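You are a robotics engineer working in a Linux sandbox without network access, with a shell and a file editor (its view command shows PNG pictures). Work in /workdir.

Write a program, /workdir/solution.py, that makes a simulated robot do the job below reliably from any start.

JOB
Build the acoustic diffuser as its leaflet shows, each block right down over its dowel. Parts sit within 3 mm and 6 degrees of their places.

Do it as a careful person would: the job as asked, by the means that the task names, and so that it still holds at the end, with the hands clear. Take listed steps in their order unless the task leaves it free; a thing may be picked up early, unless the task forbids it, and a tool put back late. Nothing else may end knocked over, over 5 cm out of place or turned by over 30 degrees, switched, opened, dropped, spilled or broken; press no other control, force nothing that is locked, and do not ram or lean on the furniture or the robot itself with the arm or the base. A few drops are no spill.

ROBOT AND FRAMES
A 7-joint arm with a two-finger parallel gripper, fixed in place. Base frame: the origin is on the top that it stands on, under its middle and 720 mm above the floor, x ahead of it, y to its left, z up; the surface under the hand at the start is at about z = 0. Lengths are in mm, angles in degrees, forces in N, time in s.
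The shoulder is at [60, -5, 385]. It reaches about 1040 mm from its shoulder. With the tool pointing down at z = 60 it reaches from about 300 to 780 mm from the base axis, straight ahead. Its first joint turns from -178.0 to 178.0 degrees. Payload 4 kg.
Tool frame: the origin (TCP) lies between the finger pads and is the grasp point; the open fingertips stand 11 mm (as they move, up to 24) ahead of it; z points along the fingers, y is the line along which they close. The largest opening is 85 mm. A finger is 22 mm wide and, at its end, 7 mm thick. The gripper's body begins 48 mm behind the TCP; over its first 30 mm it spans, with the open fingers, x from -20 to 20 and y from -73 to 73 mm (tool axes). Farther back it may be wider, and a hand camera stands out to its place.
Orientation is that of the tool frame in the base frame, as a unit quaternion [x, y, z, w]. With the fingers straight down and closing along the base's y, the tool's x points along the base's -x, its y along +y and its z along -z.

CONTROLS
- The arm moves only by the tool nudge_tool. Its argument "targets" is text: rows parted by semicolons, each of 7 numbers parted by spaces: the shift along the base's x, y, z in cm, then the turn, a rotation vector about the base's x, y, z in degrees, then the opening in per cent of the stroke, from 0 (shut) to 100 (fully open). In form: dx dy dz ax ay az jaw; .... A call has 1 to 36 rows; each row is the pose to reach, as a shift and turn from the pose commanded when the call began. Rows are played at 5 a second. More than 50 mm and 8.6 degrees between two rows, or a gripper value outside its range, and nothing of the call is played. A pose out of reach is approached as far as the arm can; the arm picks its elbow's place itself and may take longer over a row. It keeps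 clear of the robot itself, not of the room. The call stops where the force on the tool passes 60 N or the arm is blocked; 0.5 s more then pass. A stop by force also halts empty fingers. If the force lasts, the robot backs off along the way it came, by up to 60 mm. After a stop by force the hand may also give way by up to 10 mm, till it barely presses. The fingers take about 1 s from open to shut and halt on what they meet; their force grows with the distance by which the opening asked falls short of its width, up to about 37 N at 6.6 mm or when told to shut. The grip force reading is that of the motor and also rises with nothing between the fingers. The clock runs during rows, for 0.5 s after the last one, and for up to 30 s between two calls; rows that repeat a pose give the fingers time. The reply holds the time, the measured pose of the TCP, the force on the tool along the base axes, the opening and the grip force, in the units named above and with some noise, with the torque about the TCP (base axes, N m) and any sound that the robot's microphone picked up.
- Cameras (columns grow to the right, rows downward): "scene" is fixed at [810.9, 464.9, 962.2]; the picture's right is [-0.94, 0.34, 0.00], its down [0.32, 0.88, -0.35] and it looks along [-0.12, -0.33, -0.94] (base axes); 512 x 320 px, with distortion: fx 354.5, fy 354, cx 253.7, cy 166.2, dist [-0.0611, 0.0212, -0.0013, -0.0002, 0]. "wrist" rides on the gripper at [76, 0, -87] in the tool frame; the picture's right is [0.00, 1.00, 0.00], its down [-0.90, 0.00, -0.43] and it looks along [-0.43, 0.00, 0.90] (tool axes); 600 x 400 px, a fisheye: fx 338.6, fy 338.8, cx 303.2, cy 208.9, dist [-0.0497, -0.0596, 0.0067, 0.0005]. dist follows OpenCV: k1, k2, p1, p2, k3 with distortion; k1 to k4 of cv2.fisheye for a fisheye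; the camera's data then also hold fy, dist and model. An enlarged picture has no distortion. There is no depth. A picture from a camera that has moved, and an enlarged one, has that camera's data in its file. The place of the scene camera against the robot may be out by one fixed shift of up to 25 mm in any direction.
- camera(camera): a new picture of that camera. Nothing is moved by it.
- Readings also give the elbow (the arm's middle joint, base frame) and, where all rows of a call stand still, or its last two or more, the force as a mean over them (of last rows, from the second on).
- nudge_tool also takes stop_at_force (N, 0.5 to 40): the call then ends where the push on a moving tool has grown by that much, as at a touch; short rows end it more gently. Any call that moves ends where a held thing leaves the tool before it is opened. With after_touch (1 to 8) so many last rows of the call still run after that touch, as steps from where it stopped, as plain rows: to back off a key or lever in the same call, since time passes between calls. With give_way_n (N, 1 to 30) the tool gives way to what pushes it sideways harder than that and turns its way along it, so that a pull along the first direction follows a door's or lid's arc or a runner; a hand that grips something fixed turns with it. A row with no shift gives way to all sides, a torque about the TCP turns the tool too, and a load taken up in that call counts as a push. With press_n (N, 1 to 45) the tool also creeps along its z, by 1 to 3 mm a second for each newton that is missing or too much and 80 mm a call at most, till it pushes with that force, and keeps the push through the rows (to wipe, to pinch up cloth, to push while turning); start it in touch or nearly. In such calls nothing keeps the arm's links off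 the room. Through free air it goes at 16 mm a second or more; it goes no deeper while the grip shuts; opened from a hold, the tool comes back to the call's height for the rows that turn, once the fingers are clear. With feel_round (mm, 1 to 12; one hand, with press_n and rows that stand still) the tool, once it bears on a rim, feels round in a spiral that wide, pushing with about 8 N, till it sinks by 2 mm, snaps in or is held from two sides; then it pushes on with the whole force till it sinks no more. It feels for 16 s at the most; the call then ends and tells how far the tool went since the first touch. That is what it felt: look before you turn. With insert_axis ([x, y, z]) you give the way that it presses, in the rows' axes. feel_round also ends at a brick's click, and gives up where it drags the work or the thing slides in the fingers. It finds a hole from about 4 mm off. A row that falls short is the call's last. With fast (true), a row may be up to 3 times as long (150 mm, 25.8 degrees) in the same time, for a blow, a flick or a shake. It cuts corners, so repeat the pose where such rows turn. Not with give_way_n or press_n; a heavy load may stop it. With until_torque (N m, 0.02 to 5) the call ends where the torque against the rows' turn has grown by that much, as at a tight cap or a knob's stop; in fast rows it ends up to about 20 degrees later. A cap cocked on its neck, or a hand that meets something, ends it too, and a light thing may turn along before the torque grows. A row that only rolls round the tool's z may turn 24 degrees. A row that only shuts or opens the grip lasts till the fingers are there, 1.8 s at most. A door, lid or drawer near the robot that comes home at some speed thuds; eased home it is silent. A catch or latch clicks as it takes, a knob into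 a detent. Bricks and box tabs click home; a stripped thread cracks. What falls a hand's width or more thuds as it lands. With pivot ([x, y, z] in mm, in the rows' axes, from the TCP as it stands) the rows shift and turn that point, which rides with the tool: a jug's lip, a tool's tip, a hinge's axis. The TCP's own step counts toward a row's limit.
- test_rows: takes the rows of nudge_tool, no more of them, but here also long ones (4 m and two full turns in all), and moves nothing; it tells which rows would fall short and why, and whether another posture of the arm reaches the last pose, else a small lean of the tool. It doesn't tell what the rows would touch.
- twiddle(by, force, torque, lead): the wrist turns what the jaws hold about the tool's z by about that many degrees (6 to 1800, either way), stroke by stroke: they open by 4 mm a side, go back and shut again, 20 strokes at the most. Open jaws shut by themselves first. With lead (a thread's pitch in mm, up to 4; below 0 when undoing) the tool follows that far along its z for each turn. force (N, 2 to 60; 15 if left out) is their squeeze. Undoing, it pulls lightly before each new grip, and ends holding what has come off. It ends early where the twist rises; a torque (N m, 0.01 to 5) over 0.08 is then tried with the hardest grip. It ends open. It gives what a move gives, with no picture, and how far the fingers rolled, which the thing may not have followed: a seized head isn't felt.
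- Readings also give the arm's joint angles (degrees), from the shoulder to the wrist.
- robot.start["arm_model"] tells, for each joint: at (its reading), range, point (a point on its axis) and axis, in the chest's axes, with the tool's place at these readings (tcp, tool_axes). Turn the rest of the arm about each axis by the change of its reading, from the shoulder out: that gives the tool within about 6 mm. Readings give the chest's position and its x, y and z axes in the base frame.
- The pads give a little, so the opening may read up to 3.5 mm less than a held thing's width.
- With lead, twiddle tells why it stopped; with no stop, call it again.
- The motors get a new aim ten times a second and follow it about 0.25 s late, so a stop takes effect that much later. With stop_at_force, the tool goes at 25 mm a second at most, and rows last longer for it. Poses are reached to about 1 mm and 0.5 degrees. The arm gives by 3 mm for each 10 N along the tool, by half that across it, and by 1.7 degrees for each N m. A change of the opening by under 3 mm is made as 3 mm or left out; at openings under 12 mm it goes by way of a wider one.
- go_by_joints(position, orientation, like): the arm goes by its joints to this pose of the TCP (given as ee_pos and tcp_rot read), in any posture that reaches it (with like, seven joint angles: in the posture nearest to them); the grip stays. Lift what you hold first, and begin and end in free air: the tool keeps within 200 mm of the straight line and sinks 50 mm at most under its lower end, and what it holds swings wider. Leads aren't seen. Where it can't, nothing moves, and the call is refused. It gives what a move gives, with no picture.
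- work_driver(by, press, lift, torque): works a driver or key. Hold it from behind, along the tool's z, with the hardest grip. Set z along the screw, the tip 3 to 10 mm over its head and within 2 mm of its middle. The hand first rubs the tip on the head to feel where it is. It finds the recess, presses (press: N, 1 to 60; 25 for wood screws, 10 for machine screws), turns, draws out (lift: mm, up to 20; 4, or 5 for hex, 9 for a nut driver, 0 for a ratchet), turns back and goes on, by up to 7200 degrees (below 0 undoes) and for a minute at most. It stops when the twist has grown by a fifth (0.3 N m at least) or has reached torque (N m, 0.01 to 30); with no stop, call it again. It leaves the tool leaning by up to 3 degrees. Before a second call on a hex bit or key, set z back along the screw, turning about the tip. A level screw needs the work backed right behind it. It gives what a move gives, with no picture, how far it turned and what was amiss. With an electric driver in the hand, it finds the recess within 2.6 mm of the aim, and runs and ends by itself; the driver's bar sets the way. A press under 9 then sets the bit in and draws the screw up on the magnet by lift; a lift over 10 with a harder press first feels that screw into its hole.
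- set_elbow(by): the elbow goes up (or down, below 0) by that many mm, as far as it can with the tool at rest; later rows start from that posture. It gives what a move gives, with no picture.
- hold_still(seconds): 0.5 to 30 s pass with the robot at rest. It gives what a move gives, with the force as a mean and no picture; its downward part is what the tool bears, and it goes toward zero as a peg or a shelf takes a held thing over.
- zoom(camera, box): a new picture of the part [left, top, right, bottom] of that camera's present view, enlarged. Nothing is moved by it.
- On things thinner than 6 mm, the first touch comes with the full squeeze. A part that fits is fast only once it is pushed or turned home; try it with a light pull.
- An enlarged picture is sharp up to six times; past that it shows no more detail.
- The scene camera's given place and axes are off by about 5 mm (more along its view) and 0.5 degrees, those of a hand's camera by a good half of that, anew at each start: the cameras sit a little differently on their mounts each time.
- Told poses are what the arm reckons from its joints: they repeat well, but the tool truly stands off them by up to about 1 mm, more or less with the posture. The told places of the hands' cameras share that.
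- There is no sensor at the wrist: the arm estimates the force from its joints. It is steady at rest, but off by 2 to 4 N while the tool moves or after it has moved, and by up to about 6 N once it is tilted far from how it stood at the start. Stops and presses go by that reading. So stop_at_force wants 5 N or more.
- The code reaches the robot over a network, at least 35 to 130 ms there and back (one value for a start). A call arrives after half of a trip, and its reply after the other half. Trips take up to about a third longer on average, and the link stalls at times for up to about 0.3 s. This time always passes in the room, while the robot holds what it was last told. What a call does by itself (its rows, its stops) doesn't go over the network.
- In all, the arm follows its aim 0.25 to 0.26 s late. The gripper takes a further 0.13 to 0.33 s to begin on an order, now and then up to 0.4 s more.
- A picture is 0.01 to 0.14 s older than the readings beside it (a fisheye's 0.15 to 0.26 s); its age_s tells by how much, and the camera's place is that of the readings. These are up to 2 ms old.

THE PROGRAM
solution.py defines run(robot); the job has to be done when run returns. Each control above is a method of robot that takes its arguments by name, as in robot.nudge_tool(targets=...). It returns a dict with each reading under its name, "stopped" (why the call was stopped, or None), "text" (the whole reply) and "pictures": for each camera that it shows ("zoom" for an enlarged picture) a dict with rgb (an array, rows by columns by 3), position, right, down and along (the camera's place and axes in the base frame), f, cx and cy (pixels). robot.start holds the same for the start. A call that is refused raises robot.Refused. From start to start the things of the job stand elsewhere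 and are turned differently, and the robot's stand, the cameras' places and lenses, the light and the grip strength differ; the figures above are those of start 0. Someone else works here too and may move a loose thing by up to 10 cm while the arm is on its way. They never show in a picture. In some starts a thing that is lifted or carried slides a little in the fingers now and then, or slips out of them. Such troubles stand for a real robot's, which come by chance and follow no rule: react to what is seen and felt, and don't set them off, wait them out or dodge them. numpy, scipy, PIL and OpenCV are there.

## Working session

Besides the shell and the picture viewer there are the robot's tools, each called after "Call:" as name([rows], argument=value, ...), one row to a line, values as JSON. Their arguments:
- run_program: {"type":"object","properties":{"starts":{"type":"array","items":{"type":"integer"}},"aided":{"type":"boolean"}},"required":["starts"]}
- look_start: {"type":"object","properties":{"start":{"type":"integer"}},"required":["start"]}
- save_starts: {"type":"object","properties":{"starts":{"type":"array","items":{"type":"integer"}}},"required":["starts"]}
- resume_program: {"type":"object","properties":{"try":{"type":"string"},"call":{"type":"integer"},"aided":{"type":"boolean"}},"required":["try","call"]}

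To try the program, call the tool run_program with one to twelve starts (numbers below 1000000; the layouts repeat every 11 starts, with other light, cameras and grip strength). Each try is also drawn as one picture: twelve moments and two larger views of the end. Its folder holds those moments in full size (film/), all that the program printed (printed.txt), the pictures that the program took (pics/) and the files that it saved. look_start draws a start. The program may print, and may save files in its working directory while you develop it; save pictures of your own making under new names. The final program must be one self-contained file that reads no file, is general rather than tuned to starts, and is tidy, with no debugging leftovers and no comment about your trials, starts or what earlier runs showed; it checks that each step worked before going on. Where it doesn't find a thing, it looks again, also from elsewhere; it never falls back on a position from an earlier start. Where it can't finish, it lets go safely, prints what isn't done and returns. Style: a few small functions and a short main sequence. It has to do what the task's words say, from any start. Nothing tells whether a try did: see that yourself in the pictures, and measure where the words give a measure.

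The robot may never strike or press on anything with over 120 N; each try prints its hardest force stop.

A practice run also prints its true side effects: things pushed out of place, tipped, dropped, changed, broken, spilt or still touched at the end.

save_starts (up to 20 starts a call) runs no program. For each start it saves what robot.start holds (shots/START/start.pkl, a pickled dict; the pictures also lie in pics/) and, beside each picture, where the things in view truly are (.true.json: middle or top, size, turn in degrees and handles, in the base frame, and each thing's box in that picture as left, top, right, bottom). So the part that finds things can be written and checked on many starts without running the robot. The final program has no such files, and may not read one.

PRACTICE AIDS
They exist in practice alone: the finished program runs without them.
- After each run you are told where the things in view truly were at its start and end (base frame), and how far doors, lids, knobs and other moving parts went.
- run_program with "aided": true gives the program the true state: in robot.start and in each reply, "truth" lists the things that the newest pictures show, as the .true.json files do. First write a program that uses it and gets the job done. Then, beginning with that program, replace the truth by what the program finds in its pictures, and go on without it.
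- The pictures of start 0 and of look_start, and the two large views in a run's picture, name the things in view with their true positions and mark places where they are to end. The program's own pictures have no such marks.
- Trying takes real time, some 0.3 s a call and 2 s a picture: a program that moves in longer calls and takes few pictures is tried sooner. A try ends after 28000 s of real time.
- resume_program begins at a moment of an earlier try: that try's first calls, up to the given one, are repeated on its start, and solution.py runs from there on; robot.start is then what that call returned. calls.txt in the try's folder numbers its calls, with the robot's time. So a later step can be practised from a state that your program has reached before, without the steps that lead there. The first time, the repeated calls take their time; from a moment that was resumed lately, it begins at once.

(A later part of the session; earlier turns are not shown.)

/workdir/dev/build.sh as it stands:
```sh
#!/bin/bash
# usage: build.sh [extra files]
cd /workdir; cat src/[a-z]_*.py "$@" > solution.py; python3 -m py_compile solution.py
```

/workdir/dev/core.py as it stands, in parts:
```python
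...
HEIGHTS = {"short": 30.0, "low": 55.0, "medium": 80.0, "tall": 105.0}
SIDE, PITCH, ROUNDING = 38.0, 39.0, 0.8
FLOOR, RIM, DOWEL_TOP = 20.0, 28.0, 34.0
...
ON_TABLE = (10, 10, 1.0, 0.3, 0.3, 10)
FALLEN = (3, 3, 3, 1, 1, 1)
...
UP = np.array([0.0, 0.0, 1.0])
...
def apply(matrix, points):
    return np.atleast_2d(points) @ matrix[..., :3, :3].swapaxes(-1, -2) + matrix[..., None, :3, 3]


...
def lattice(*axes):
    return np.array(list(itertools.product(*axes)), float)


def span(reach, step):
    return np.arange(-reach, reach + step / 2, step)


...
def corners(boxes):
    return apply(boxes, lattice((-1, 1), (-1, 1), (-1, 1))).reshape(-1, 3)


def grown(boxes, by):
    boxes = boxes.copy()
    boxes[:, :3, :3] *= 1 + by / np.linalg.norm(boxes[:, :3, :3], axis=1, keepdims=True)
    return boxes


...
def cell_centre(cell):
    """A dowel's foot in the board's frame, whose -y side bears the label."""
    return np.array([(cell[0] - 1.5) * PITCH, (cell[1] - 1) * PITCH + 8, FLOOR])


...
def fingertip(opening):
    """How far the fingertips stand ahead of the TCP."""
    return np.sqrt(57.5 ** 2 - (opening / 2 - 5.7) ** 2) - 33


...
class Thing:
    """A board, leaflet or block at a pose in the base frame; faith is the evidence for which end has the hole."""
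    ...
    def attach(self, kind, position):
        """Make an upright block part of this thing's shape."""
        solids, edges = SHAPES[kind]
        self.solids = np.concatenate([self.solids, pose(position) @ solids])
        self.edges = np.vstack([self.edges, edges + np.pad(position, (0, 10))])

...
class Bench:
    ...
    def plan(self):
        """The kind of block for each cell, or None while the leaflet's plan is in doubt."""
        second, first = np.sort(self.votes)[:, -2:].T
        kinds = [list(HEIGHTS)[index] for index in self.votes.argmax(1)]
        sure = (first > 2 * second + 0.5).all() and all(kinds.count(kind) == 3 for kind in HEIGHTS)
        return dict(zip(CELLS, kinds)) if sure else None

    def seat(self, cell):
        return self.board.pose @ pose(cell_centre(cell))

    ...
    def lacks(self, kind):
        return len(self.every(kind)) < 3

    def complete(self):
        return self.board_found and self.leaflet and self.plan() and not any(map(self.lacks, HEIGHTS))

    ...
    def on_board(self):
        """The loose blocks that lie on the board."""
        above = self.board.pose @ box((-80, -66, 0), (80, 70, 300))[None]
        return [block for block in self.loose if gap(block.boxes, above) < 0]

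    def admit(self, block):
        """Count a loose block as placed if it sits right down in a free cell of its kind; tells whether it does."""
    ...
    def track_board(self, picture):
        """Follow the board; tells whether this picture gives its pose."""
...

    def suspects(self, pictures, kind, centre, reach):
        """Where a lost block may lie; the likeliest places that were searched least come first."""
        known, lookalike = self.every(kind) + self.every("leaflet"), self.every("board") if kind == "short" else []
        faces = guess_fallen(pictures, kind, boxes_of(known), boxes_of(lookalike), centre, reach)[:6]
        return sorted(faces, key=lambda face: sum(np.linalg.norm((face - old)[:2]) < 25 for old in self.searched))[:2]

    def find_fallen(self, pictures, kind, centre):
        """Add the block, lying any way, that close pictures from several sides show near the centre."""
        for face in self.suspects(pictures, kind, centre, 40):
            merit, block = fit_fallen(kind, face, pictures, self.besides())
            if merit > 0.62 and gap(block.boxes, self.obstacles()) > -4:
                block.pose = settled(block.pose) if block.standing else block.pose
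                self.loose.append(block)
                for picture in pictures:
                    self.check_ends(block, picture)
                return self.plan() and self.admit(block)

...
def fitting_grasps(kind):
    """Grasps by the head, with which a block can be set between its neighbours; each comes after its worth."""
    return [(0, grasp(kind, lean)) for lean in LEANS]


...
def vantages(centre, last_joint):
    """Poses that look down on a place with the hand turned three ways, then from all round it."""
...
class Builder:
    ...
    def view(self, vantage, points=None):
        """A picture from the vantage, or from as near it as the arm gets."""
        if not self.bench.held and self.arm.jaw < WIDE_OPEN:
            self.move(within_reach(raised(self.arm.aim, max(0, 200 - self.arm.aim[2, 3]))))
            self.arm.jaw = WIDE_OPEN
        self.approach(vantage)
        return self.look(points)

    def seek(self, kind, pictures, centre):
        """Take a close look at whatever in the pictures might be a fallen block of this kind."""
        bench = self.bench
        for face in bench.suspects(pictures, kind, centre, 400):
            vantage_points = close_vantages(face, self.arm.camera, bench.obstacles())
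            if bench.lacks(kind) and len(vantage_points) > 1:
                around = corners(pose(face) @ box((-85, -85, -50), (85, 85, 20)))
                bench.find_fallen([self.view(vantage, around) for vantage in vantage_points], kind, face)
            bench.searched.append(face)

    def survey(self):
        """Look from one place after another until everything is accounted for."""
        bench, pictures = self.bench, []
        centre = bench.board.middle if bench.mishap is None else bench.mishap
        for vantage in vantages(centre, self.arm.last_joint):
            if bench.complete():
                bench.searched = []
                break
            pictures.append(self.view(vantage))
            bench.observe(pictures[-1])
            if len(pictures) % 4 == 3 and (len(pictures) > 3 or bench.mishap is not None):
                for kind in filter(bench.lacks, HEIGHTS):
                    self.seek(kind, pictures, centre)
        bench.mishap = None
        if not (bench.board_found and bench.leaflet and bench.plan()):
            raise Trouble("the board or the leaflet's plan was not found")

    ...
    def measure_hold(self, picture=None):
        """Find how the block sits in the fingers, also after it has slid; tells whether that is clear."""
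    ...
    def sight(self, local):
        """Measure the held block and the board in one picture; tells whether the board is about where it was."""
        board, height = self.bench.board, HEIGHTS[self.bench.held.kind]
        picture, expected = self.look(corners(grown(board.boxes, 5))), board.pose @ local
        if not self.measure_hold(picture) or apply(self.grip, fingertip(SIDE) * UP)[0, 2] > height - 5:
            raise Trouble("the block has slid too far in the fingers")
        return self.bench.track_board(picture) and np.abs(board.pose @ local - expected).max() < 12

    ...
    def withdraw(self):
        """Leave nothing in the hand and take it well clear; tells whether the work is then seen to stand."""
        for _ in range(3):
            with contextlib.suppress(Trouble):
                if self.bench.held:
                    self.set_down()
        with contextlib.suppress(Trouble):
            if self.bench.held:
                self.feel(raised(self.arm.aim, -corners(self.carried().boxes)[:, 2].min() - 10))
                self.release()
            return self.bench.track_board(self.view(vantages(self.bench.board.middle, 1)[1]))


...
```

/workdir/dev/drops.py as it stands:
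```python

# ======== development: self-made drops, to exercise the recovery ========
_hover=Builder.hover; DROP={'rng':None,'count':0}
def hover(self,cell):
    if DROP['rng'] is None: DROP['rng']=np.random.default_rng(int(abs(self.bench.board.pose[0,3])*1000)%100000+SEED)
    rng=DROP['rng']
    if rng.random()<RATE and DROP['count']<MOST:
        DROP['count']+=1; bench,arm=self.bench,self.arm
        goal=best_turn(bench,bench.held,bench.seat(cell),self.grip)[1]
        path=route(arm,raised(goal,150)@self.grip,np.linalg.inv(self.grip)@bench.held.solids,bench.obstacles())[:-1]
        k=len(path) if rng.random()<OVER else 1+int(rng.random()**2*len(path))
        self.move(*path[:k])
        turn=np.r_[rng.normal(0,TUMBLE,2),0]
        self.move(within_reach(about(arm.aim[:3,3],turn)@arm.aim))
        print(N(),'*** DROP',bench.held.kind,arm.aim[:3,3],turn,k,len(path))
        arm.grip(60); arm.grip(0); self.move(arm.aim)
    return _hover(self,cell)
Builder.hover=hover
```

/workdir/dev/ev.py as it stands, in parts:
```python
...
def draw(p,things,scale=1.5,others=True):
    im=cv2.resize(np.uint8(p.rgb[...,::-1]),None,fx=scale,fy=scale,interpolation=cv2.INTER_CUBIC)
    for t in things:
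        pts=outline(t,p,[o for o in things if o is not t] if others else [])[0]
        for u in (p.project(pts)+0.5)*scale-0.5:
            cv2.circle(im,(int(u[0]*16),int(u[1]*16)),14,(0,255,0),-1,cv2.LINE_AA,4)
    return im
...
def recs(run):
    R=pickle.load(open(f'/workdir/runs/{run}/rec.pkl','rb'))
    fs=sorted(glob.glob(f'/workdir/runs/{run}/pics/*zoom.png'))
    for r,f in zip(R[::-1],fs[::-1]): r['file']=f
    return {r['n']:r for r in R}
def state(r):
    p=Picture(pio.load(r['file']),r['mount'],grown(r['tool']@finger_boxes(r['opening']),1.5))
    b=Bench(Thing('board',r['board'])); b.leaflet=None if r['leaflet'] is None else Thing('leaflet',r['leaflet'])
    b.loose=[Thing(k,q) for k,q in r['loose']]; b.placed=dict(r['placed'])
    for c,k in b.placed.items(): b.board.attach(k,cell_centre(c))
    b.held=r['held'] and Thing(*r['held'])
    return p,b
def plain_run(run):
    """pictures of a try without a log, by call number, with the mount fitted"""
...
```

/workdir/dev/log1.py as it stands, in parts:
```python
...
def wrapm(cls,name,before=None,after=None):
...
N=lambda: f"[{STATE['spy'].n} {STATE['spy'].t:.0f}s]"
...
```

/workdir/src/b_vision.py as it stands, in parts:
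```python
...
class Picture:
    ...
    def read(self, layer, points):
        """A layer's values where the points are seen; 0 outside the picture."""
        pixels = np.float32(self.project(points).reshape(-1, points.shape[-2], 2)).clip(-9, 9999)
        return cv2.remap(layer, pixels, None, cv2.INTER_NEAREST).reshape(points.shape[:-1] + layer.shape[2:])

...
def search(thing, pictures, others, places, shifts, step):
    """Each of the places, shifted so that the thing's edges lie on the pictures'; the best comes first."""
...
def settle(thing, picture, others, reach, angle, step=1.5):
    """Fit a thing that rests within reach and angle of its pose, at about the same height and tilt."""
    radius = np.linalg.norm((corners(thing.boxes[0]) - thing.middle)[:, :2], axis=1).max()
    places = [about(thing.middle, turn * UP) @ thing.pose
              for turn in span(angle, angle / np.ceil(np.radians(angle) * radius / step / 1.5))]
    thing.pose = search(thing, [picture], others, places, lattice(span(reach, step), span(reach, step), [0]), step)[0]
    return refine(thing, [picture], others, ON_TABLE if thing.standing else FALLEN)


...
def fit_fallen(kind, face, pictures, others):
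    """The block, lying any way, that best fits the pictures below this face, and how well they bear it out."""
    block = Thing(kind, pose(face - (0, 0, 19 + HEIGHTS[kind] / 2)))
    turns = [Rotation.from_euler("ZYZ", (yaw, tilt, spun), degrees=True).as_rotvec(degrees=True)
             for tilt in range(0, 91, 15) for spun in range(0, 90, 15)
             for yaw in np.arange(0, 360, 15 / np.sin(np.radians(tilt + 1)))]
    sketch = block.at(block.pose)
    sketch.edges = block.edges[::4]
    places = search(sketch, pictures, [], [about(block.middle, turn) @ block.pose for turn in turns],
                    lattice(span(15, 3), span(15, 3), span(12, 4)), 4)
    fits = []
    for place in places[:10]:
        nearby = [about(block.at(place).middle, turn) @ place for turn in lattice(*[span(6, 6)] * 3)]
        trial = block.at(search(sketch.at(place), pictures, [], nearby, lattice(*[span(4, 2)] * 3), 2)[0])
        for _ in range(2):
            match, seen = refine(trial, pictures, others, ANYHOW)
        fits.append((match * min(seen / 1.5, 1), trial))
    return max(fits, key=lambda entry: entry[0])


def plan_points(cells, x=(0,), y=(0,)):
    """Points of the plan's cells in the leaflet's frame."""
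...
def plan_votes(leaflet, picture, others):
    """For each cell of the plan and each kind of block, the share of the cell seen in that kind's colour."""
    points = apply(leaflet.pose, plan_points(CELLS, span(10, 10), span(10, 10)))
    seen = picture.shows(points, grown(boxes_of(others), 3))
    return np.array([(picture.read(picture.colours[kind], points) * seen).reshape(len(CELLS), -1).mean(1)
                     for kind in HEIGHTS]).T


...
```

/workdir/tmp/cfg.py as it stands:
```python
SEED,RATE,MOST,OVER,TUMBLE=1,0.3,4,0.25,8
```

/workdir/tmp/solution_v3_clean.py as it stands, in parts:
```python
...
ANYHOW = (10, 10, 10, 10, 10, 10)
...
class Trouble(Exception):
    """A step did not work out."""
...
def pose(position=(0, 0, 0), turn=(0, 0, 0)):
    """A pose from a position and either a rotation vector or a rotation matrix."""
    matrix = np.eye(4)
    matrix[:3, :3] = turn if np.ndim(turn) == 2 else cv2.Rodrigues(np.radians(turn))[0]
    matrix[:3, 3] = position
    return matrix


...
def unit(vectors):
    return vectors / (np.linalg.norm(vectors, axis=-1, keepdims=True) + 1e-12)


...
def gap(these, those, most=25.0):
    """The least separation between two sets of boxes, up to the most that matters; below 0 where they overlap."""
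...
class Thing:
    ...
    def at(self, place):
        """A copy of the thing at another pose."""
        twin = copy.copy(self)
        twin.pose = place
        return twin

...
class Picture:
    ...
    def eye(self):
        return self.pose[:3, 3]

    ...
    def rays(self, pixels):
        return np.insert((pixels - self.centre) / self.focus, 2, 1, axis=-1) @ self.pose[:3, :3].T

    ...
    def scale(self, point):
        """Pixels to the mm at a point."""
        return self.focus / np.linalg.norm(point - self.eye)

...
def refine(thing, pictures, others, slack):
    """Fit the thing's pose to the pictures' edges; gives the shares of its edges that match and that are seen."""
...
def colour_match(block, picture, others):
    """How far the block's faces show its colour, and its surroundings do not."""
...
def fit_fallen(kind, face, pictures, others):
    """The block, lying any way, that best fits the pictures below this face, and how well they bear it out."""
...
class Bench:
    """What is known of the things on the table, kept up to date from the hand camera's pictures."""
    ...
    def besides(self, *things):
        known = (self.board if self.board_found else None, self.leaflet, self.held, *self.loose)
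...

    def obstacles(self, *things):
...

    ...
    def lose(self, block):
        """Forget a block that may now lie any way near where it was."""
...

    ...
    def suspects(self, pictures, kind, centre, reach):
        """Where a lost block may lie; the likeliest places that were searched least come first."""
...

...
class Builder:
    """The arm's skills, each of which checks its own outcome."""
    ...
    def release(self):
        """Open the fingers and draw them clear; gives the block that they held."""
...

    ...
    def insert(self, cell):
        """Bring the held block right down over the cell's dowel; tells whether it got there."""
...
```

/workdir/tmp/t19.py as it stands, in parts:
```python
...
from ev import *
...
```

View /workdir/tmp/a.png

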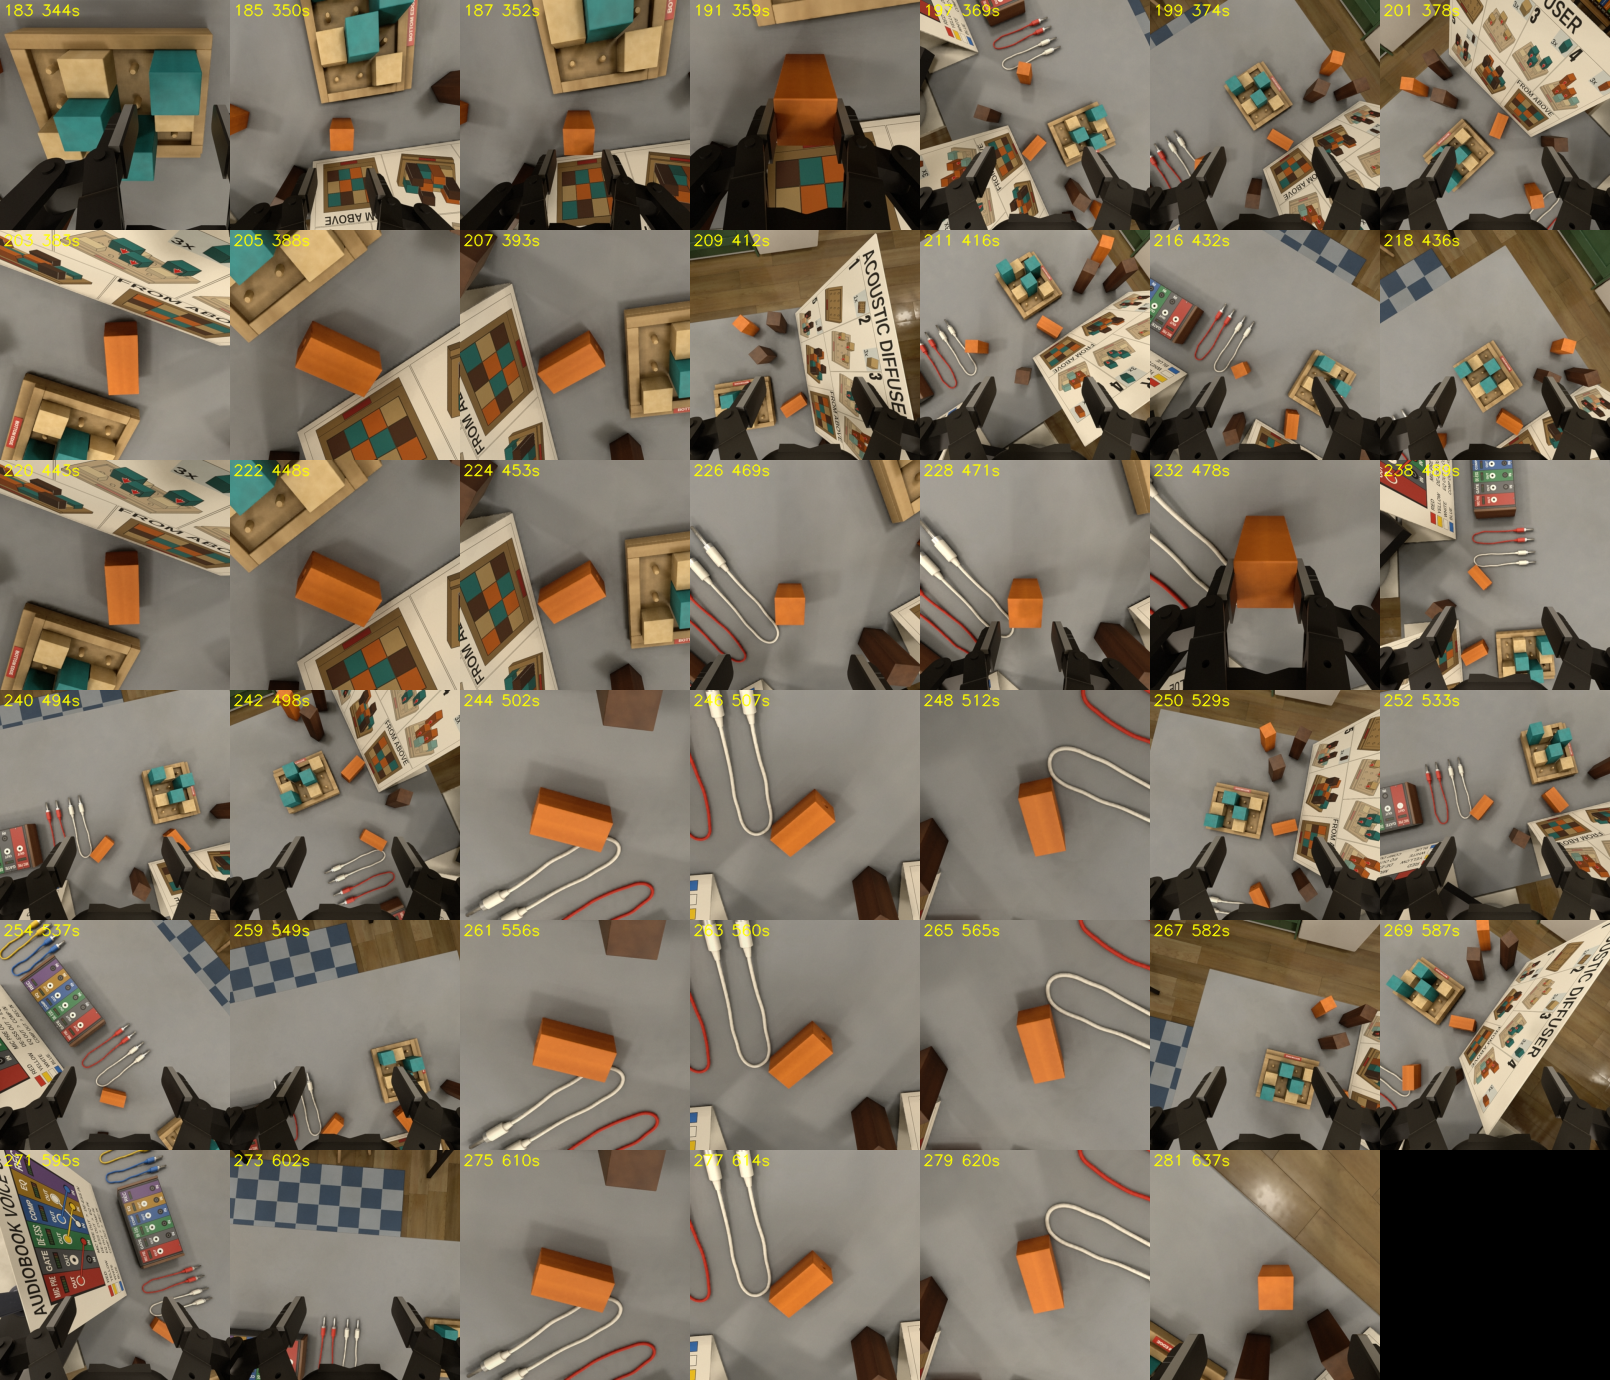

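```bash
cd /workdir && cat > tmp/t20.py <<'E'
import sys; sys.path.insert(0,'dev')
from ev import *
fs,pic,T,M=plain_run('018_start100')
b=Bench([t for t in T if t.kind=='board'][0]); b.leaflet=[t for t in T if t.kind=='leaflet'][0]
b.loose=[t for t in T if t.kind=='tall']
ims=[]
for ns in ((203,205,207),(220,222,224),(244,246,248),(261,263,265),(275,277,279)):
    P=[pic(n) for n in ns]
    # centre: intersection of optical centre rays
    A=np.zeros((3,3)); v=np.zeros(3)
    for p in P:
        d=unit(p.rays(np.array(p.rgb.shape[1::-1])/2.)); Q=np.eye(3)-np.outer(d,d); A+=Q; v+=Q@p.eye
    c=np.linalg.solve(A,v); c[2]=30
    for face in b.suspects(P,'medium',c,40):
        m,t=fit_fallen('medium',face,P,b.besides())
        print(ns,c.round(),face,'m %.2f'%m,t.middle,'tilt %.1f'%np.degrees(np.arccos(t.pose[2,2])),'gap %.1f'%gap(t.boxes,b.obstacles()),[np.round(refine(t.at(t.pose),[p],b.besides(),ANYHOW),2) for p in P])
    if ns[0] in (203,244): ims.append(np.hstack([cv2.resize(draw(p,[t],1),(500,500)) for p in P]))
cv2.imwrite('tmp/a.png',np.vstack(ims))
E
python3 tmp/t20.py
```

```text
(203, 205, 207) [517.  54.  30.] [517.24  58.41  30.  ] m 0.56 [514.15  55.35  20.11] tilt 87.9 gap -0.5 [array([1., 1.]), array([0.95, 1.  ]), array([0.98, 1.  ])]
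(220, 222, 224) [517.  54.  30.] [517.44  58.4   30.  ] m 0.63 [514.9   56.06  19.02] tilt 90.4 gap -0.3 [array([1., 1.]), array([0.95, 1.  ]), array([0.98, 1.  ])]
(244, 246, 248) [361. 250.  30.] [361.33 254.47  30.  ] m 0.59 [361.48 253.25  19.51] tilt 90.0 gap 0.4 [array([0.99, 1.  ]), array([0.96, 1.  ]), array([0.98, 1.  ])]
(261, 263, 265) [365. 251.  30.] [364.97 250.6   30.  ] m 0.58 [361.3  253.14  19.58] tilt 90.1 gap 0.5 [array([0.99, 1.  ]), array([0.95, 1.  ]), array([0.99, 1.  ])]
(275, 277, 279) [364. 251.  30.] [364.39 254.58  30.  ] m 0.84 [361.37 253.71  19.56] tilt 90.0 gap 0.4 [array([0.98, 1.  ]), array([0.95, 1.  ]), array([0.97, 1.  ])]
```

```bash
cd /workdir && cat > tmp/t21.py <<'E'
import sys,re; sys.path.insert(0,'dev')
from ev import *
out=[]
for run in sys.argv[2:]:
    R=recs(run); ns=sorted(R)
    for line in open(f'runs/{run}/log.txt'):
        m=re.match(r'\s*\[(\d+) \d+s\] suspects (\w+) 40 (.*)',line)
        if not m: continue
        n,kind,faces=int(m[1]),m[2],eval(m[3])
        use=[k for k in ns if k<=n][-3:]
        S=[state(R[k]) for k in use]; P=[p for p,_ in S if p.focus>450] or [p for p,_ in S]; b=S[-1][1]
        if b.held: b.held.pose=R[use[-1]]['held'][1]
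        for face in faces:
            mm,t=fit_fallen(kind,np.array(face,float),P,b.besides())
            T=[u for k in use for u in R[k]['truth'] or [] if u['name'].startswith(kind+' diff')]
            err=min([np.linalg.norm(u['centre']-t.middle) for u in T],default=99)
            each=[]
            for slack in ((1,1,1,.5,.5,.5),(3,3,3,1,1,1)):
                f=np.array([refine(t.at(t.pose),[p],b.besides(),slack) for p in P])
                each.append((f[:,0]@f[:,1])/max(f[:,1].sum(),1.5))
            cm=np.mean([colour_match(t,p,b.besides()) for p in P])
            print(run,n,kind,len(P),'err %.1f joint %.2f each %.2f %.2f colour %.2f gap %.0f'%(err,mm,*each,cm,gap(t.boxes,b.obstacles())),flush=True)
E
ls -d runs/01[3-7]*/ | xargs -n1 basename | while read r; do [ -f runs/$r/log.txt ] && echo $r $(grep -c "suspects .* 40 " runs/$r/log.txt); done | tr '\n' ';'
```

```text
013_start11 0;013_start12 0;013_start13 0;013_start14 0;013_start15 0;013_start16 0;013_start17 0;013_start19 0;013_start20 0;013_start21 0;014_start14 4;014_start15 4;014_start17 0;014_start19 1;014_start21 1;015_start14 0;016_start14 25;016_start22 22;016_start24 12;016_start26 4;017_start14 6;017_start22 3;017_start25 6;017_start27 5;017_start28 21;017_start29 10;
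```

```bash
cd /workdir && export OMP_NUM_THREADS=1 OPENBLAS_NUM_THREADS=1; (timeout 560 python3 tmp/t21.py x 014_start14 014_start15 014_start19 014_start21 016_start14 016_start22 016_start26 > tmp/o1.txt 2>&1 & timeout 560 python3 tmp/t21.py x 017_start14 017_start22 017_start25 017_start27 017_start28 017_start29 016_start24 > tmp/o2.txt 2>&1; wait); cat tmp/o1.txt tmp/o2.txt | wc -l; echo TRUE; cat tmp/o1.txt tmp/o2.txt | awk '$6<5' | sort -k10,10n | cut -c1-110; echo FALSE;  cat tmp/o1.txt tmp/o2.txt | awk '$6>=5' | sort -k10,10nr | head -30 | cut -c1-110
```

```text
116
TRUE
017_start29 161 low 3 err 2.2 joint 0.62 each 0.77 0.92 colour 0.94 gap 1
017_start29 175 low 3 err 0.2 joint 0.66 each 0.80 0.93 colour 0.97 gap -1
017_start29 77 short 3 err 1.7 joint 0.66 each 0.81 0.82 colour 0.90 gap -1
014_start21 258 tall 3 err 1.9 joint 0.79 each 0.93 0.93 colour 0.90 gap -0
017_start25 359 medium 3 err 1.8 joint 0.70 each 0.93 0.93 colour 0.83 gap 1
016_start24 293 low 3 err 1.1 joint 0.82 each 0.94 0.94 colour 0.89 gap -1
017_start27 396 tall 3 err 1.4 joint 0.82 each 0.94 0.94 colour 0.94 gap 1
014_start14 161 low 3 err 1.4 joint 0.94 each 0.95 0.95 colour 0.97 gap -1
017_start14 138 low 3 err 1.1 joint 0.74 each 0.95 0.96 colour 0.92 gap 0
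017_start14 490 low 3 err 2.2 joint 0.78 each 0.95 0.96 colour 0.94 gap 1
017_start14 741 tall 3 err 1.9 joint 0.89 each 0.95 0.93 colour 0.96 gap 1
017_start25 84 short 3 err 2.3 joint 0.74 each 0.95 0.96 colour 0.94 gap 1
017_start25 98 short 3 err 1.1 joint 0.71 each 0.95 0.95 colour 0.95 gap 0
017_start27 463 tall 3 err 0.4 joint 0.95 each 0.95 0.95 colour 0.99 gap -0
017_start29 147 low 3 err 1.7 joint 0.66 each 0.95 0.95 colour 0.96 gap 1
016_start26 159 medium 3 err 1.2 joint 0.96 each 0.96 0.96 colour 0.94 gap 1
017_start29 60 short 3 err 3.0 joint 0.74 each 0.96 0.96 colour 0.94 gap 2
014_start14 87 low 3 err 1.6 joint 0.78 each 0.97 0.97 colour 0.87 gap 1
014_start15 284 tall 3 err 0.3 joint 0.92 each 0.97 0.97 colour 0.90 gap 1
014_start15 308 tall 3 err 0.7 joint 0.96 each 0.97 0.97 colour 0.93 gap 1
016_start24 321 low 3 err 0.6 joint 0.78 each 0.97 0.97 colour 0.91 gap -1
017_start14 617 medium 3 err 1.3 joint 0.87 each 0.97 0.97 colour 0.94 gap 0
017_start25 129 short 3 err 1.2 joint 0.84 each 0.97 0.98 colour 0.98 gap 1
017_start25 40 short 3 err 1.5 joint 0.96 each 0.97 0.98 colour 0.98 gap 1
017_start29 141 short 3 err 1.2 joint 0.78 each 0.97 0.95 colour 0.93 gap -0
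017_start29 94 short 3 err 1.1 joint 0.72 each 0.97 0.96 colour 0.89 gap -1
014_start14 181 medium 3 err 2.0 joint 0.95 each 0.98 0.98 colour 0.82 gap 0
014_start15 239 tall 3 err 1.4 joint 0.83 each 0.98 0.98 colour 0.88 gap 1
016_start24 215 short 3 err 1.1 joint 0.80 each 0.98 0.97 colour 0.95 gap -0
016_start24 457 low 3 err 1.1 joint 0.76 each 0.98 0.98 colour 0.95 gap -0
016_start26 153 medium 3 err 1.4 joint 0.99 each 0.98 0.98 colour 0.84 gap 1
017_start14 40 short 3 err 2.6 joint 0.80 each 0.98 0.98 colour 0.95 gap 1
017_start14 663 medium 3 err 1.7 joint 0.96 each 0.98 0.97 colour 0.90 gap 1
017_start22 132 low 3 err 0.9 joint 0.98 each 0.98 0.99 colour 0.97 gap 0
017_start22 313 tall 3 err 1.6 joint 0.85 each 0.98 0.98 colour 0.95 gap -1
017_start25 305 medium 3 err 0.3 joint 0.96 each 0.98 0.98 colour 0.56 gap -0
017_start27 162 low 3 err 1.0 joint 0.82 each 0.98 0.98 colour 0.95 gap -1
017_start27 298 medium 3 err 1.4 joint 0.88 each 0.98 0.98 colour 0.88 gap -1
017_start27 77 short 3 err 0.9 joint 0.96 each 0.98 0.98 colour 0.98 gap -0
017_start29 291 short 3 err 0.9 joint 0.95 each 0.98 0.97 colour 0.80 gap 1
017_start29 350 short 3 err 1.3 joint 0.89 each 0.98 0.98 colour 0.93 gap 1
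014_start15 150 medium 3 err 1.3 joint 0.91 each 0.99 0.99 colour 0.93 gap 1
017_start22 248 medium 3 err 1.7 joint 0.90 each 0.99 0.99 colour 0.91 gap 0
014_start19 212 medium 3 err 1.1 joint 0.89 each 1.00 1.00 colour 0.77 gap 0
FALSE
016_start22 172 short 3 err 88.4 joint 0.61 each 0.63 0.65 colour 0.19 gap -31
016_start22 193 short 3 err 43.8 joint 0.57 each 0.58 0.49 colour 0.50 gap -20
016_start22 254 short 3 err 80.1 joint 0.49 each 0.58 0.58 colour 0.88 gap -30
016_start22 86 short 3 err 44.7 joint 0.52 each 0.54 0.54 colour 0.50 gap -23
016_start22 141 short 3 err 69.3 joint 0.47 each 0.53 0.55 colour 0.88 gap -25
016_start14 216 short 3 err 123.5 joint 0.48 each 0.50 0.50 colour 0.26 gap 25
016_start22 288 short 3 err 82.4 joint 0.51 each 0.50 0.52 colour 0.79 gap -32
016_start22 135 short 3 err 66.9 joint 0.49 each 0.49 0.40 colour 0.50 gap -30
016_start22 306 short 3 err 83.8 joint 0.43 each 0.49 0.50 colour 0.73 gap -30
016_start24 200 short 3 err 85.1 joint 0.45 each 0.48 0.48 colour 0.50 gap -22
016_start14 216 short 3 err 71.0 joint 0.46 each 0.47 0.48 colour 0.27 gap 2
014_start14 167 medium 3 err 45.4 joint 0.46 each 0.46 0.46 colour 0.04 gap -31
016_start14 179 short 3 err 60.8 joint 0.44 each 0.46 0.46 colour 0.50 gap -24
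016_start14 57 short 3 err 120.3 joint 0.39 each 0.46 0.45 colour 0.50 gap -23
016_start14 345 short 3 err 72.2 joint 0.45 each 0.45 0.46 colour 0.52 gap -18
016_start24 138 short 3 err 96.3 joint 0.42 each 0.45 0.41 colour 0.50 gap -24
017_start29 285 short 3 err 59.8 joint 0.45 each 0.45 0.47 colour 0.50 gap -28
016_start14 333 short 3 err 60.2 joint 0.40 each 0.44 0.46 colour 0.49 gap -30
016_start14 345 short 3 err 26.7 joint 0.39 each 0.44 0.46 colour 0.56 gap -14
016_start14 69 short 3 err 81.5 joint 0.45 each 0.44 0.44 colour 0.39 gap -22
016_start22 248 short 3 err 62.3 joint 0.35 each 0.44 0.44 colour 0.50 gap -30
016_start22 271 short 3 err 52.6 joint 0.42 each 0.44 0.41 colour 0.50 gap -20
016_start24 209 short 3 err 48.2 joint 0.43 each 0.44 0.46 colour 0.58 gap -30
016_start14 279 short 3 err 60.5 joint 0.43 each 0.43 0.45 colour 0.56 gap -29
016_start14 173 short 3 err 65.6 joint 0.43 each 0.42 0.42 colour 0.53 gap -23
016_start14 234 short 3 err 55.4 joint 0.38 each 0.42 0.44 colour 0.50 gap -21
016_start14 288 short 3 err 52.5 joint 0.41 each 0.42 0.44 colour 0.50 gap -22
016_start14 339 short 3 err 64.7 joint 0.39 each 0.42 0.45 colour 0.50 gap -26
016_start24 70 short 3 err 83.3 joint 0.40 each 0.42 0.44 colour 0.50 gap -22
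016_start14 63 short 3 err 124.2 joint 0.39 each 0.41 0.41 colour 0.53 gap -27
```

```bash
cd /workdir && python3 - <<'E'
def sub(p,a,b):
    s=open(p).read(); assert s.count(a)==1,(p,a); open(p,'w').write(s.replace(a,b))
sub('src/b_vision.py',"""    thing.pose = search(thing, [picture], others, places, lattice(span(reach, step), span(reach, step), [0]), step)[0]
    return refine(thing, [picture], others, ON_TABLE if thing.standing else FALLEN)
""","""    found = search(thing, [picture], others, places, lattice(span(reach, step), span(reach, step), [0]), step)[0]
    fits = [(*refine(trial, [picture], others, ON_TABLE if thing.standing else FALLEN), trial.pose)
            for trial in (thing.at(found), thing.at(thing.pose))]
    match, seen, thing.pose = max(fits, key=lambda entry: entry[0] * np.sqrt(entry[1]))
    return match, seen
""")
sub('src/b_vision.py','''    """The block, lying any way, that best fits the pictures below this face, and how well they bear it out."""''','''    """The block, lying any way, that best fits the pictures below this face, after how well each bears it out."""''')
sub('src/b_vision.py',"""        fits.append((match * min(seen / 1.5, 1), trial))
    return max(fits, key=lambda entry: entry[0])
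""","""        fits.append((match * min(seen / 1.5, 1), trial))
    block = max(fits, key=lambda entry: entry[0])[1]
    matches, seen = np.transpose([refine(block.at(block.pose), [picture], others, FALLEN) for picture in pictures])
    return matches @ seen / max(seen.sum(), 1.5), block
""")
sub('src/d_bench.py',"""        \"\"\"Add the block, lying any way, that close pictures from several sides show near the centre.\"\"\"
""","""        \"\"\"Add the block, lying any way or over a dowel, that close pictures from several sides show near the centre.\"\"\"
""")
sub('src/d_bench.py',"if merit > 0.62 and gap(block.boxes, self.obstacles()) > -4:","if merit > 0.73 and gap(block.boxes, self.obstacles()) > FLOOR - DOWEL_TOP - 3:")
E
cat src/[a-z]_*.py > dev/core.py; awk 'length>120' dev/core.py; python3 tmp/t19.py; cat > tmp/t22.py <<'E'
import sys; sys.path.insert(0,'dev')
from ev import *
fs,pic,T,M=plain_run('018_start107')
for ns in ((56,58,60),(62,64,69),(79,81,83),(85,90,92),(102,104,109),(111,113,115)):
    b=Bench(Thing('board',pose((679.2,165.7,0),(0,0,45.2)))); b.leaflet=[t for t in T if t.kind=='leaflet'][0]
    for n in (5,8,11): b.votes+=plan_votes(b.leaflet,pic(n),[])
    b.track_board(pic(54)); b.placed[(3,1)]='short'; b.board.attach('short',cell_centre((3,1)))
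    b.loose=[t for t in T if t.kind in('tall','low','medium')]+[Thing('short',pose((847,81,0),(0,0,144)))]
    P=[pic(n) for n in ns]; A=np.zeros((3,3)); v=np.zeros(3)
    for p in P:
        d=unit(p.rays(np.array(p.rgb.shape[1::-1])/2.)); Q=np.eye(3)-np.outer(d,d); A+=Q; v+=Q@p.eye
    c=np.linalg.solve(A,v); c[2]+=15
    r=b.find_fallen(P,'short',c)
    print(ns,c.round(),b.suspects(P,'short',c,40),r,b.placed,[t.middle for t in b.on_board()],'seat',b.seat((1,2))[:3,3])
E
python3 tmp/t22.py
```

```text
{(0, 0): 'short', (1, 0): 'medium', (2, 0): 'low', (3, 0): 'tall', (0, 1): 'tall', (1, 1): 'low', (2, 1): 'medium', (3, 1): 'short', (0, 2): 'medium', (1, 2): 'short', (2, 2): 'tall', (3, 2): 'low'}
[679.22 165.69   0.17]
(0, 0) (np.float64(0.3564356435643564), np.float64(0.7013888888888888)) 0.75 -1.2333898544311523 [-1.63  4.92 -1.61  0.25  0.13  0.07]
(3, 1) (np.float64(0.9739130434782609), np.float64(1.0)) 0.75 0.8019874136104428 [ 0.34 -0.45  0.08 -0.44 -0.39 -0.71]
(1, 2) (np.float64(0.9478260869565217), np.float64(1.0)) 0.75 0.9171032276996208 [ 0.2  -0.26 -0.35 -0.17 -0.02 -0.2 ]
(56, 58, 60) [644. 172.  29.] [array([652.48, 184.34,  94.  ])] True {(3, 1): 'short', (1, 2): 'short'} [] seat [631.7  185.34  20.2 ]
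(62, 64, 69) [675. 233.  45.] [array([667.47, 237.4 ,  30.  ]), array([643.47, 209.4 , 102.  ])] None {(3, 1): 'short'} [] seat [631.7  185.34  20.2 ]
(79, 81, 83) [773. 159.  49.] [array([760.89, 162.56,  30.  ])] None {(3, 1): 'short'} [] seat [631.7  185.34  20.2 ]
(85, 90, 92) [697. 158.  47.] [array([693.26, 154.07,  30.  ])] None {(3, 1): 'short'} [] seat [631.7  185.34  20.2 ]
(102, 104, 109) [735. 169.  51.] [array([747.07, 161.11,  30.  ]), array([699.07, 153.11,  30.  ])] None {(3, 1): 'short'} [] seat [631.7  185.34  20.2 ]
(111, 113, 115) [628. 144.  61.] [array([624.11, 155.79,  94.  ])] None {(3, 1): 'short'} [] seat [631.7  185.34  20.2 ]
```

```bash
cd /workdir && cat > tmp/t23.py <<'E'
import sys,re; sys.path.insert(0,'dev')
from ev import *
PLANK={(0, 0): 'short', (1, 0): 'medium', (2, 0): 'low', (3, 0): 'tall', (0, 1): 'tall', (1, 1): 'low', (2, 1): 'medium', (3, 1): 'short', (0, 2): 'medium', (1, 2): 'short', (2, 2): 'tall', (3, 2): 'low'}
for run in sys.argv[1:]:
    R=recs(run)
    for n in sorted(R):
        r=R[n]
        if r['held'] or r['opening']<80: continue
        p,b=state(r)
        if not b.track_board(p): continue
        for c,k in PLANK.items():
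            bb=Bench(Thing('board',b.board.pose)); bb.leaflet=b.leaflet; bb.loose=b.loose
            for c2,k2 in b.placed.items():
                if c2!=c: bb.board.attach(k2,cell_centre(c2))
            t=Thing(k,bb.seat(c)); m,seen=refine(t,[p],bb.besides(),FALLEN)
            if seen>0.5: print(run,n,c[0],c[1],k,int(c in b.placed),'%.2f %.2f %.2f %.2f %.1f'%(m,colour_match(t,p,bb.besides()),seen,p.scale(t.middle),np.abs((np.linalg.inv(bb.seat(c))@t.pose)[:3,3]).max()),flush=True)
E
export OMP_NUM_THREADS=1 OPENBLAS_NUM_THREADS=1; (timeout 560 python3 tmp/t23.py 014_start14 014_start15 014_start19 016_start14 016_start22 016_start26 > tmp/o1.txt 2>&1 & timeout 560 python3 tmp/t23.py 017_start14 017_start22 017_start25 017_start27 017_start28 017_start29 016_start24 > tmp/o2.txt 2>&1; wait); cat tmp/o1.txt tmp/o2.txt > tmp/o3.txt; wc -l tmp/o3.txt; echo EMPTY; awk '$6==0' tmp/o3.txt | sort -k7,7nr | head -14; echo EMPTY short;  awk '$6==0 && $5=="short"' tmp/o3.txt | sort -k7,7nr | head -8; python3 - <<'E'
import numpy as np
L=[l.split() for l in open('/workdir/tmp/o3.txt')]
for k in ('short','low','medium','tall'):
    for f in '01':
        A=np.array([[float(x) for x in l[6:]] for l in L if l[4]==k and l[5]==f])
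        if len(A): print(k,f,len(A),'match pct',np.percentile(A[:,0],[0,5,25,50,95,100]).round(2),'colour',np.percentile(A[:,1],[0,5,25,50,95,100]).round(2),'min',np.percentile(A[:,:2].min(1),[5,25,50,95,100]).round(2))
E
```

```text
4745 tmp/o3.txt
EMPTY
017_start25 351 1 0 medium 0 0.92 0.00 1.00 0.82 12.6
016_start22 235 3 2 low 0 0.85 0.00 0.84 0.81 4.5
017_start14 653 3 0 tall 0 0.84 0.00 0.74 0.84 4.1
017_start14 657 1 0 medium 0 0.84 -0.12 1.00 0.83 2.2
017_start25 299 0 2 medium 0 0.84 0.00 1.00 0.82 13.3
017_start27 289 1 0 medium 0 0.84 0.00 0.79 0.83 5.4
017_start28 126 3 2 low 0 0.83 0.00 1.00 0.81 7.3
017_start28 180 0 1 tall 0 0.83 0.00 0.79 0.89 7.3
016_start22 122 3 2 low 0 0.82 0.00 1.00 0.81 5.5
017_start28 130 3 2 low 0 0.82 0.00 0.82 0.82 3.3
017_start28 180 1 0 medium 0 0.82 0.00 1.00 0.82 10.9
016_start22 326 0 1 tall 0 0.81 0.00 0.84 0.86 13.7
017_start14 655 1 0 medium 0 0.81 -0.12 1.00 0.83 1.9
016_start14 116 0 1 tall 0 0.80 0.00 0.86 0.86 3.0
EMPTY short
016_start24 194 0 0 short 0 0.80 0.50 1.00 0.80 4.0
016_start24 123 0 0 short 0 0.78 0.50 1.00 0.80 4.2
016_start24 121 0 0 short 0 0.75 0.50 1.00 0.79 2.5
016_start24 57 0 0 short 0 0.75 0.50 0.98 0.79 3.3
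017_start25 116 0 0 short 0 0.75 0.50 1.00 0.79 1.2
017_start29 49 0 0 short 0 0.72 0.50 0.69 0.75 2.3
016_start14 47 0 0 short 0 0.71 0.50 1.00 0.79 4.6
016_start24 192 0 0 short 0 0.71 0.50 1.00 0.79 0.8
short 0 378 match pct [0.05 0.12 0.22 0.3  0.62 0.8 ] colour [0.5  0.5  0.5  0.5  0.75 0.75] min [0.12 0.22 0.3  0.5  0.53]
short 1 840 match pct [0.62 0.76 0.88 0.93 1.   1.  ] colour [0.06 0.43 0.5  0.5  0.75 1.  ] min [0.43 0.5  0.5  0.75 1.  ]
low 0 925 match pct [0.02 0.14 0.25 0.34 0.61 0.85] colour [-0.25  0.    0.    0.    0.    0.04] min [0.   0.   0.   0.   0.04]
low 1 285 match pct [0.66 0.78 0.87 0.92 1.   1.  ] colour [0.25 0.43 0.67 0.75 1.   1.  ] min [0.43 0.67 0.75 0.93 0.98]
medium 0 1072 match pct [0.03 0.15 0.25 0.35 0.66 0.92] colour [-0.17  0.    0.    0.    0.    0.11] min [0.   0.   0.   0.   0.11]
medium 1 114 match pct [0.7  0.77 0.87 0.93 1.   1.  ] colour [0.25 0.41 0.64 0.77 1.   1.  ] min [0.41 0.64 0.76 0.92 1.  ]
tall 0 1089 match pct [0.06 0.12 0.23 0.32 0.64 0.84] colour [-0.25 -0.05  0.    0.    0.05  0.36] min [-0.05  0.    0.    0.05  0.36]
tall 1 42 match pct [0.66 0.77 0.87 0.92 1.   1.  ] colour [0.39 0.5  0.65 0.71 1.   1.  ] min [0.5  0.65 0.71 0.99 1.  ]
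```

```bash
cd /workdir && python3 - <<'E'
import numpy as np
L=[l.split() for l in open('/workdir/tmp/o3.txt')]
for k in ('short','low','medium','tall'):
    for f in '01':
        A=np.array([[float(x) for x in l[6:]] for l in L if l[4]==k and l[5]==f and float(l[9])>1.3])
        if len(A): print(k,f,len(A),'match pct',np.percentile(A[:,0],[0,5,25,50,95,100]).round(2),'colour',np.percentile(A[:,1],[0,5,25,50,95,100]).round(2),'shift',np.percentile(A[:,4],[50,95,100]))
E
```

```text
short 0 187 match pct [0.05 0.1  0.16 0.22 0.41 0.62] colour [0.5  0.5  0.5  0.5  0.75 0.75] shift [0.7  1.77 2.9 ]
short 1 339 match pct [0.79 0.87 0.92 0.94 0.99 1.  ] colour [0.19 0.46 0.5  0.62 0.75 1.  ] shift [0.5 1.4 2.1]
low 0 472 match pct [0.02 0.13 0.21 0.26 0.43 0.79] colour [-0.17  0.    0.    0.    0.    0.  ] shift [0.9   1.845 3.4  ]
low 1 46 match pct [0.72 0.83 0.89 0.94 0.98 1.  ] colour [0.42 0.53 0.72 0.83 1.   1.  ] shift [0.5   1.375 2.2  ]
medium 0 490 match pct [0.03 0.13 0.19 0.25 0.42 0.68] colour [-0.17  0.    0.    0.    0.04  0.11] shift [0.8 1.7 3.3]
medium 1 14 match pct [0.87 0.9  0.94 0.96 1.   1.  ] colour [0.42 0.43 0.65 0.75 1.   1.  ] shift [0.75 1.67 1.8 ]
tall 0 475 match pct [0.06 0.09 0.17 0.22 0.4  0.67] colour [-0.25 -0.04  0.    0.    0.04  0.2 ] shift [0.9  1.73 6.  ]
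tall 1 3 match pct [0.93 0.93 0.94 0.96 0.98 0.98] colour [0.62 0.62 0.64 0.65 0.96 1.  ] shift [1.1  1.37 1.4 ]
```

```bash
cd /workdir && python3 - <<'E'
def sub(p,a,b):
    s=open(p).read(); assert s.count(a)==1,(p,a); open(p,'w').write(s.replace(a,b))
sub('src/d_bench.py',"""    def suspects(self, pictures, kind, centre, reach):
""","""    def find_seated(self, picture):
        \"\"\"Count in the missing blocks that a close picture of the board shows sitting in their cells.\"\"\"
        for cell, kind in self.plan().items():
            if cell not in self.placed and self.lacks(kind):
                block, others = Thing(kind, self.seat(cell)), self.besides()
                match, seen = refine(block, [picture], others, FALLEN)
                if match > 0.78 and seen > 0.5 and colour_match(block, picture, others) > 0.35:
                    self.loose.append(block)
                    self.admit(block)

    def suspects(self, pictures, kind, centre, reach):
""")
sub('src/f_skills.py',"""    def seek(self, kind, pictures, centre):
""","""    def inspect(self):
        \"\"\"Look closely at the board from above; tells whether it is seen to stand as known.\"\"\"
        bench = self.bench
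        picture = self.view(vantages(bench.board.middle, 1)[1], corners(grown(bench.board.boxes, 15)))
        if not bench.track_board(picture):
            return False
        if bench.plan():
            bench.find_seated(picture)
        return True

    def seek(self, kind, pictures, centre):
""")
sub('src/f_skills.py',"""            if len(pictures) % 4 == 3 and (len(pictures) > 3 or bench.mishap is not None):
                for kind in filter(bench.lacks, HEIGHTS):
""","""            if len(pictures) % 4 == 3 and (len(pictures) > 3 or bench.mishap is not None) and not bench.complete():
                self.inspect()
                for kind in filter(bench.lacks, HEIGHTS):
""")
sub('src/f_skills.py',"""            return self.bench.track_board(self.view(vantages(self.bench.board.middle, 1)[1]))
""","""            return self.inspect()
""")
sub('src/f_skills.py',"""        if not self.measure_hold(picture) or apply(self.grip, fingertip(SIDE) * UP)[0, 2] > height - 5:
""","""        if not (self.measure_hold(picture) and 5 < height - apply(self.grip, fingertip(SIDE) * UP)[0, 2] < 28):
""")
E
cat src/[a-z]_*.py > dev/core.py; awk 'length>120' dev/core.py; grep -n "def vantages" -A9 src/e_plan.py; cat >> dev/log1.py <<'E'
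wrapm(Builder,'inspect',before=lambda s:len(s.bench.placed),after=lambda s,c,r:print('   ',N(),'inspect',r,STATE['last'],'SEATED' if len(s.bench.placed)>c else ''))
E
python3 - <<'E'
import sys; sys.path.insert(0,'/workdir/dev')
from ev import *
for k in HEIGHTS: print(k,[round(HEIGHTS[k]-apply(g,fingertip(SIDE)*UP)[0,2],1) for _,g in fitting_grasps(k)])
E
```

```text
120:def vantages(centre, last_joint):
121-    """Poses that look down on a place with the hand turned three ways, then from all round it."""
122-    side = 1 if last_joint > 0 else -1
123-    spots = [(centre, turn * side) for turn in (100, 0, -100)]
124-    spots += [(centre + reach * towards(azimuth(centre) + side * around), side * turn)
125-              for reach, shift in ((170, 0), (300, 45))
126-              for around, turn in ((-90 + shift, -45), (180 + shift, 0), (90 + shift, 45), (shift, 0))]
127-    return [within_reach(tool_pose(spot * (1, 1, 0) + LOOKOUT * UP, azimuth(spot) + turn, 28)) for spot, turn in spots]
128-
129-
short [np.float64(19.5), np.float64(17.9), np.float64(16.5), np.float64(15.5), np.float64(14.6), np.float64(13.7), np.float64(13.0)]
low [np.float64(19.5), np.float64(17.9), np.float64(16.5), np.float64(15.5), np.float64(14.6), np.float64(13.7), np.float64(13.0)]
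medium [np.float64(19.5), np.float64(17.9), np.float64(16.5), np.float64(15.5), np.float64(14.6), np.float64(13.7), np.float64(13.0)]
tall [np.float64(19.5), np.float64(17.9), np.float64(16.5), np.float64(15.5), np.float64(14.6), np.float64(13.7), np.float64(13.0)]
```

```bash
cd /workdir && cat >> dev/drops.py <<'E'
_fit=Builder.fit
def fit(self,cell):
    rng=DROP['rng']
    if rng is not None and rng.random()<REJECT:
        if not self.insert(cell): raise Trouble("the block does not go over its dowel")
        b=self.release(); self.bench.lose(b); print(N(),'*** FALSE REJECT',b.kind,cell); raise Trouble('made-up rejection')
    return _fit(self,cell)
Builder.fit=fit
E
echo "SEED,RATE,MOST,OVER,TUMBLE,REJECT=2,0.25,3,0.3,5,0.15" > tmp/cfg.py; dev/build.sh dev/log1.py dev/drops.py tmp/cfg.py && echo ok
```

```text
ok
```

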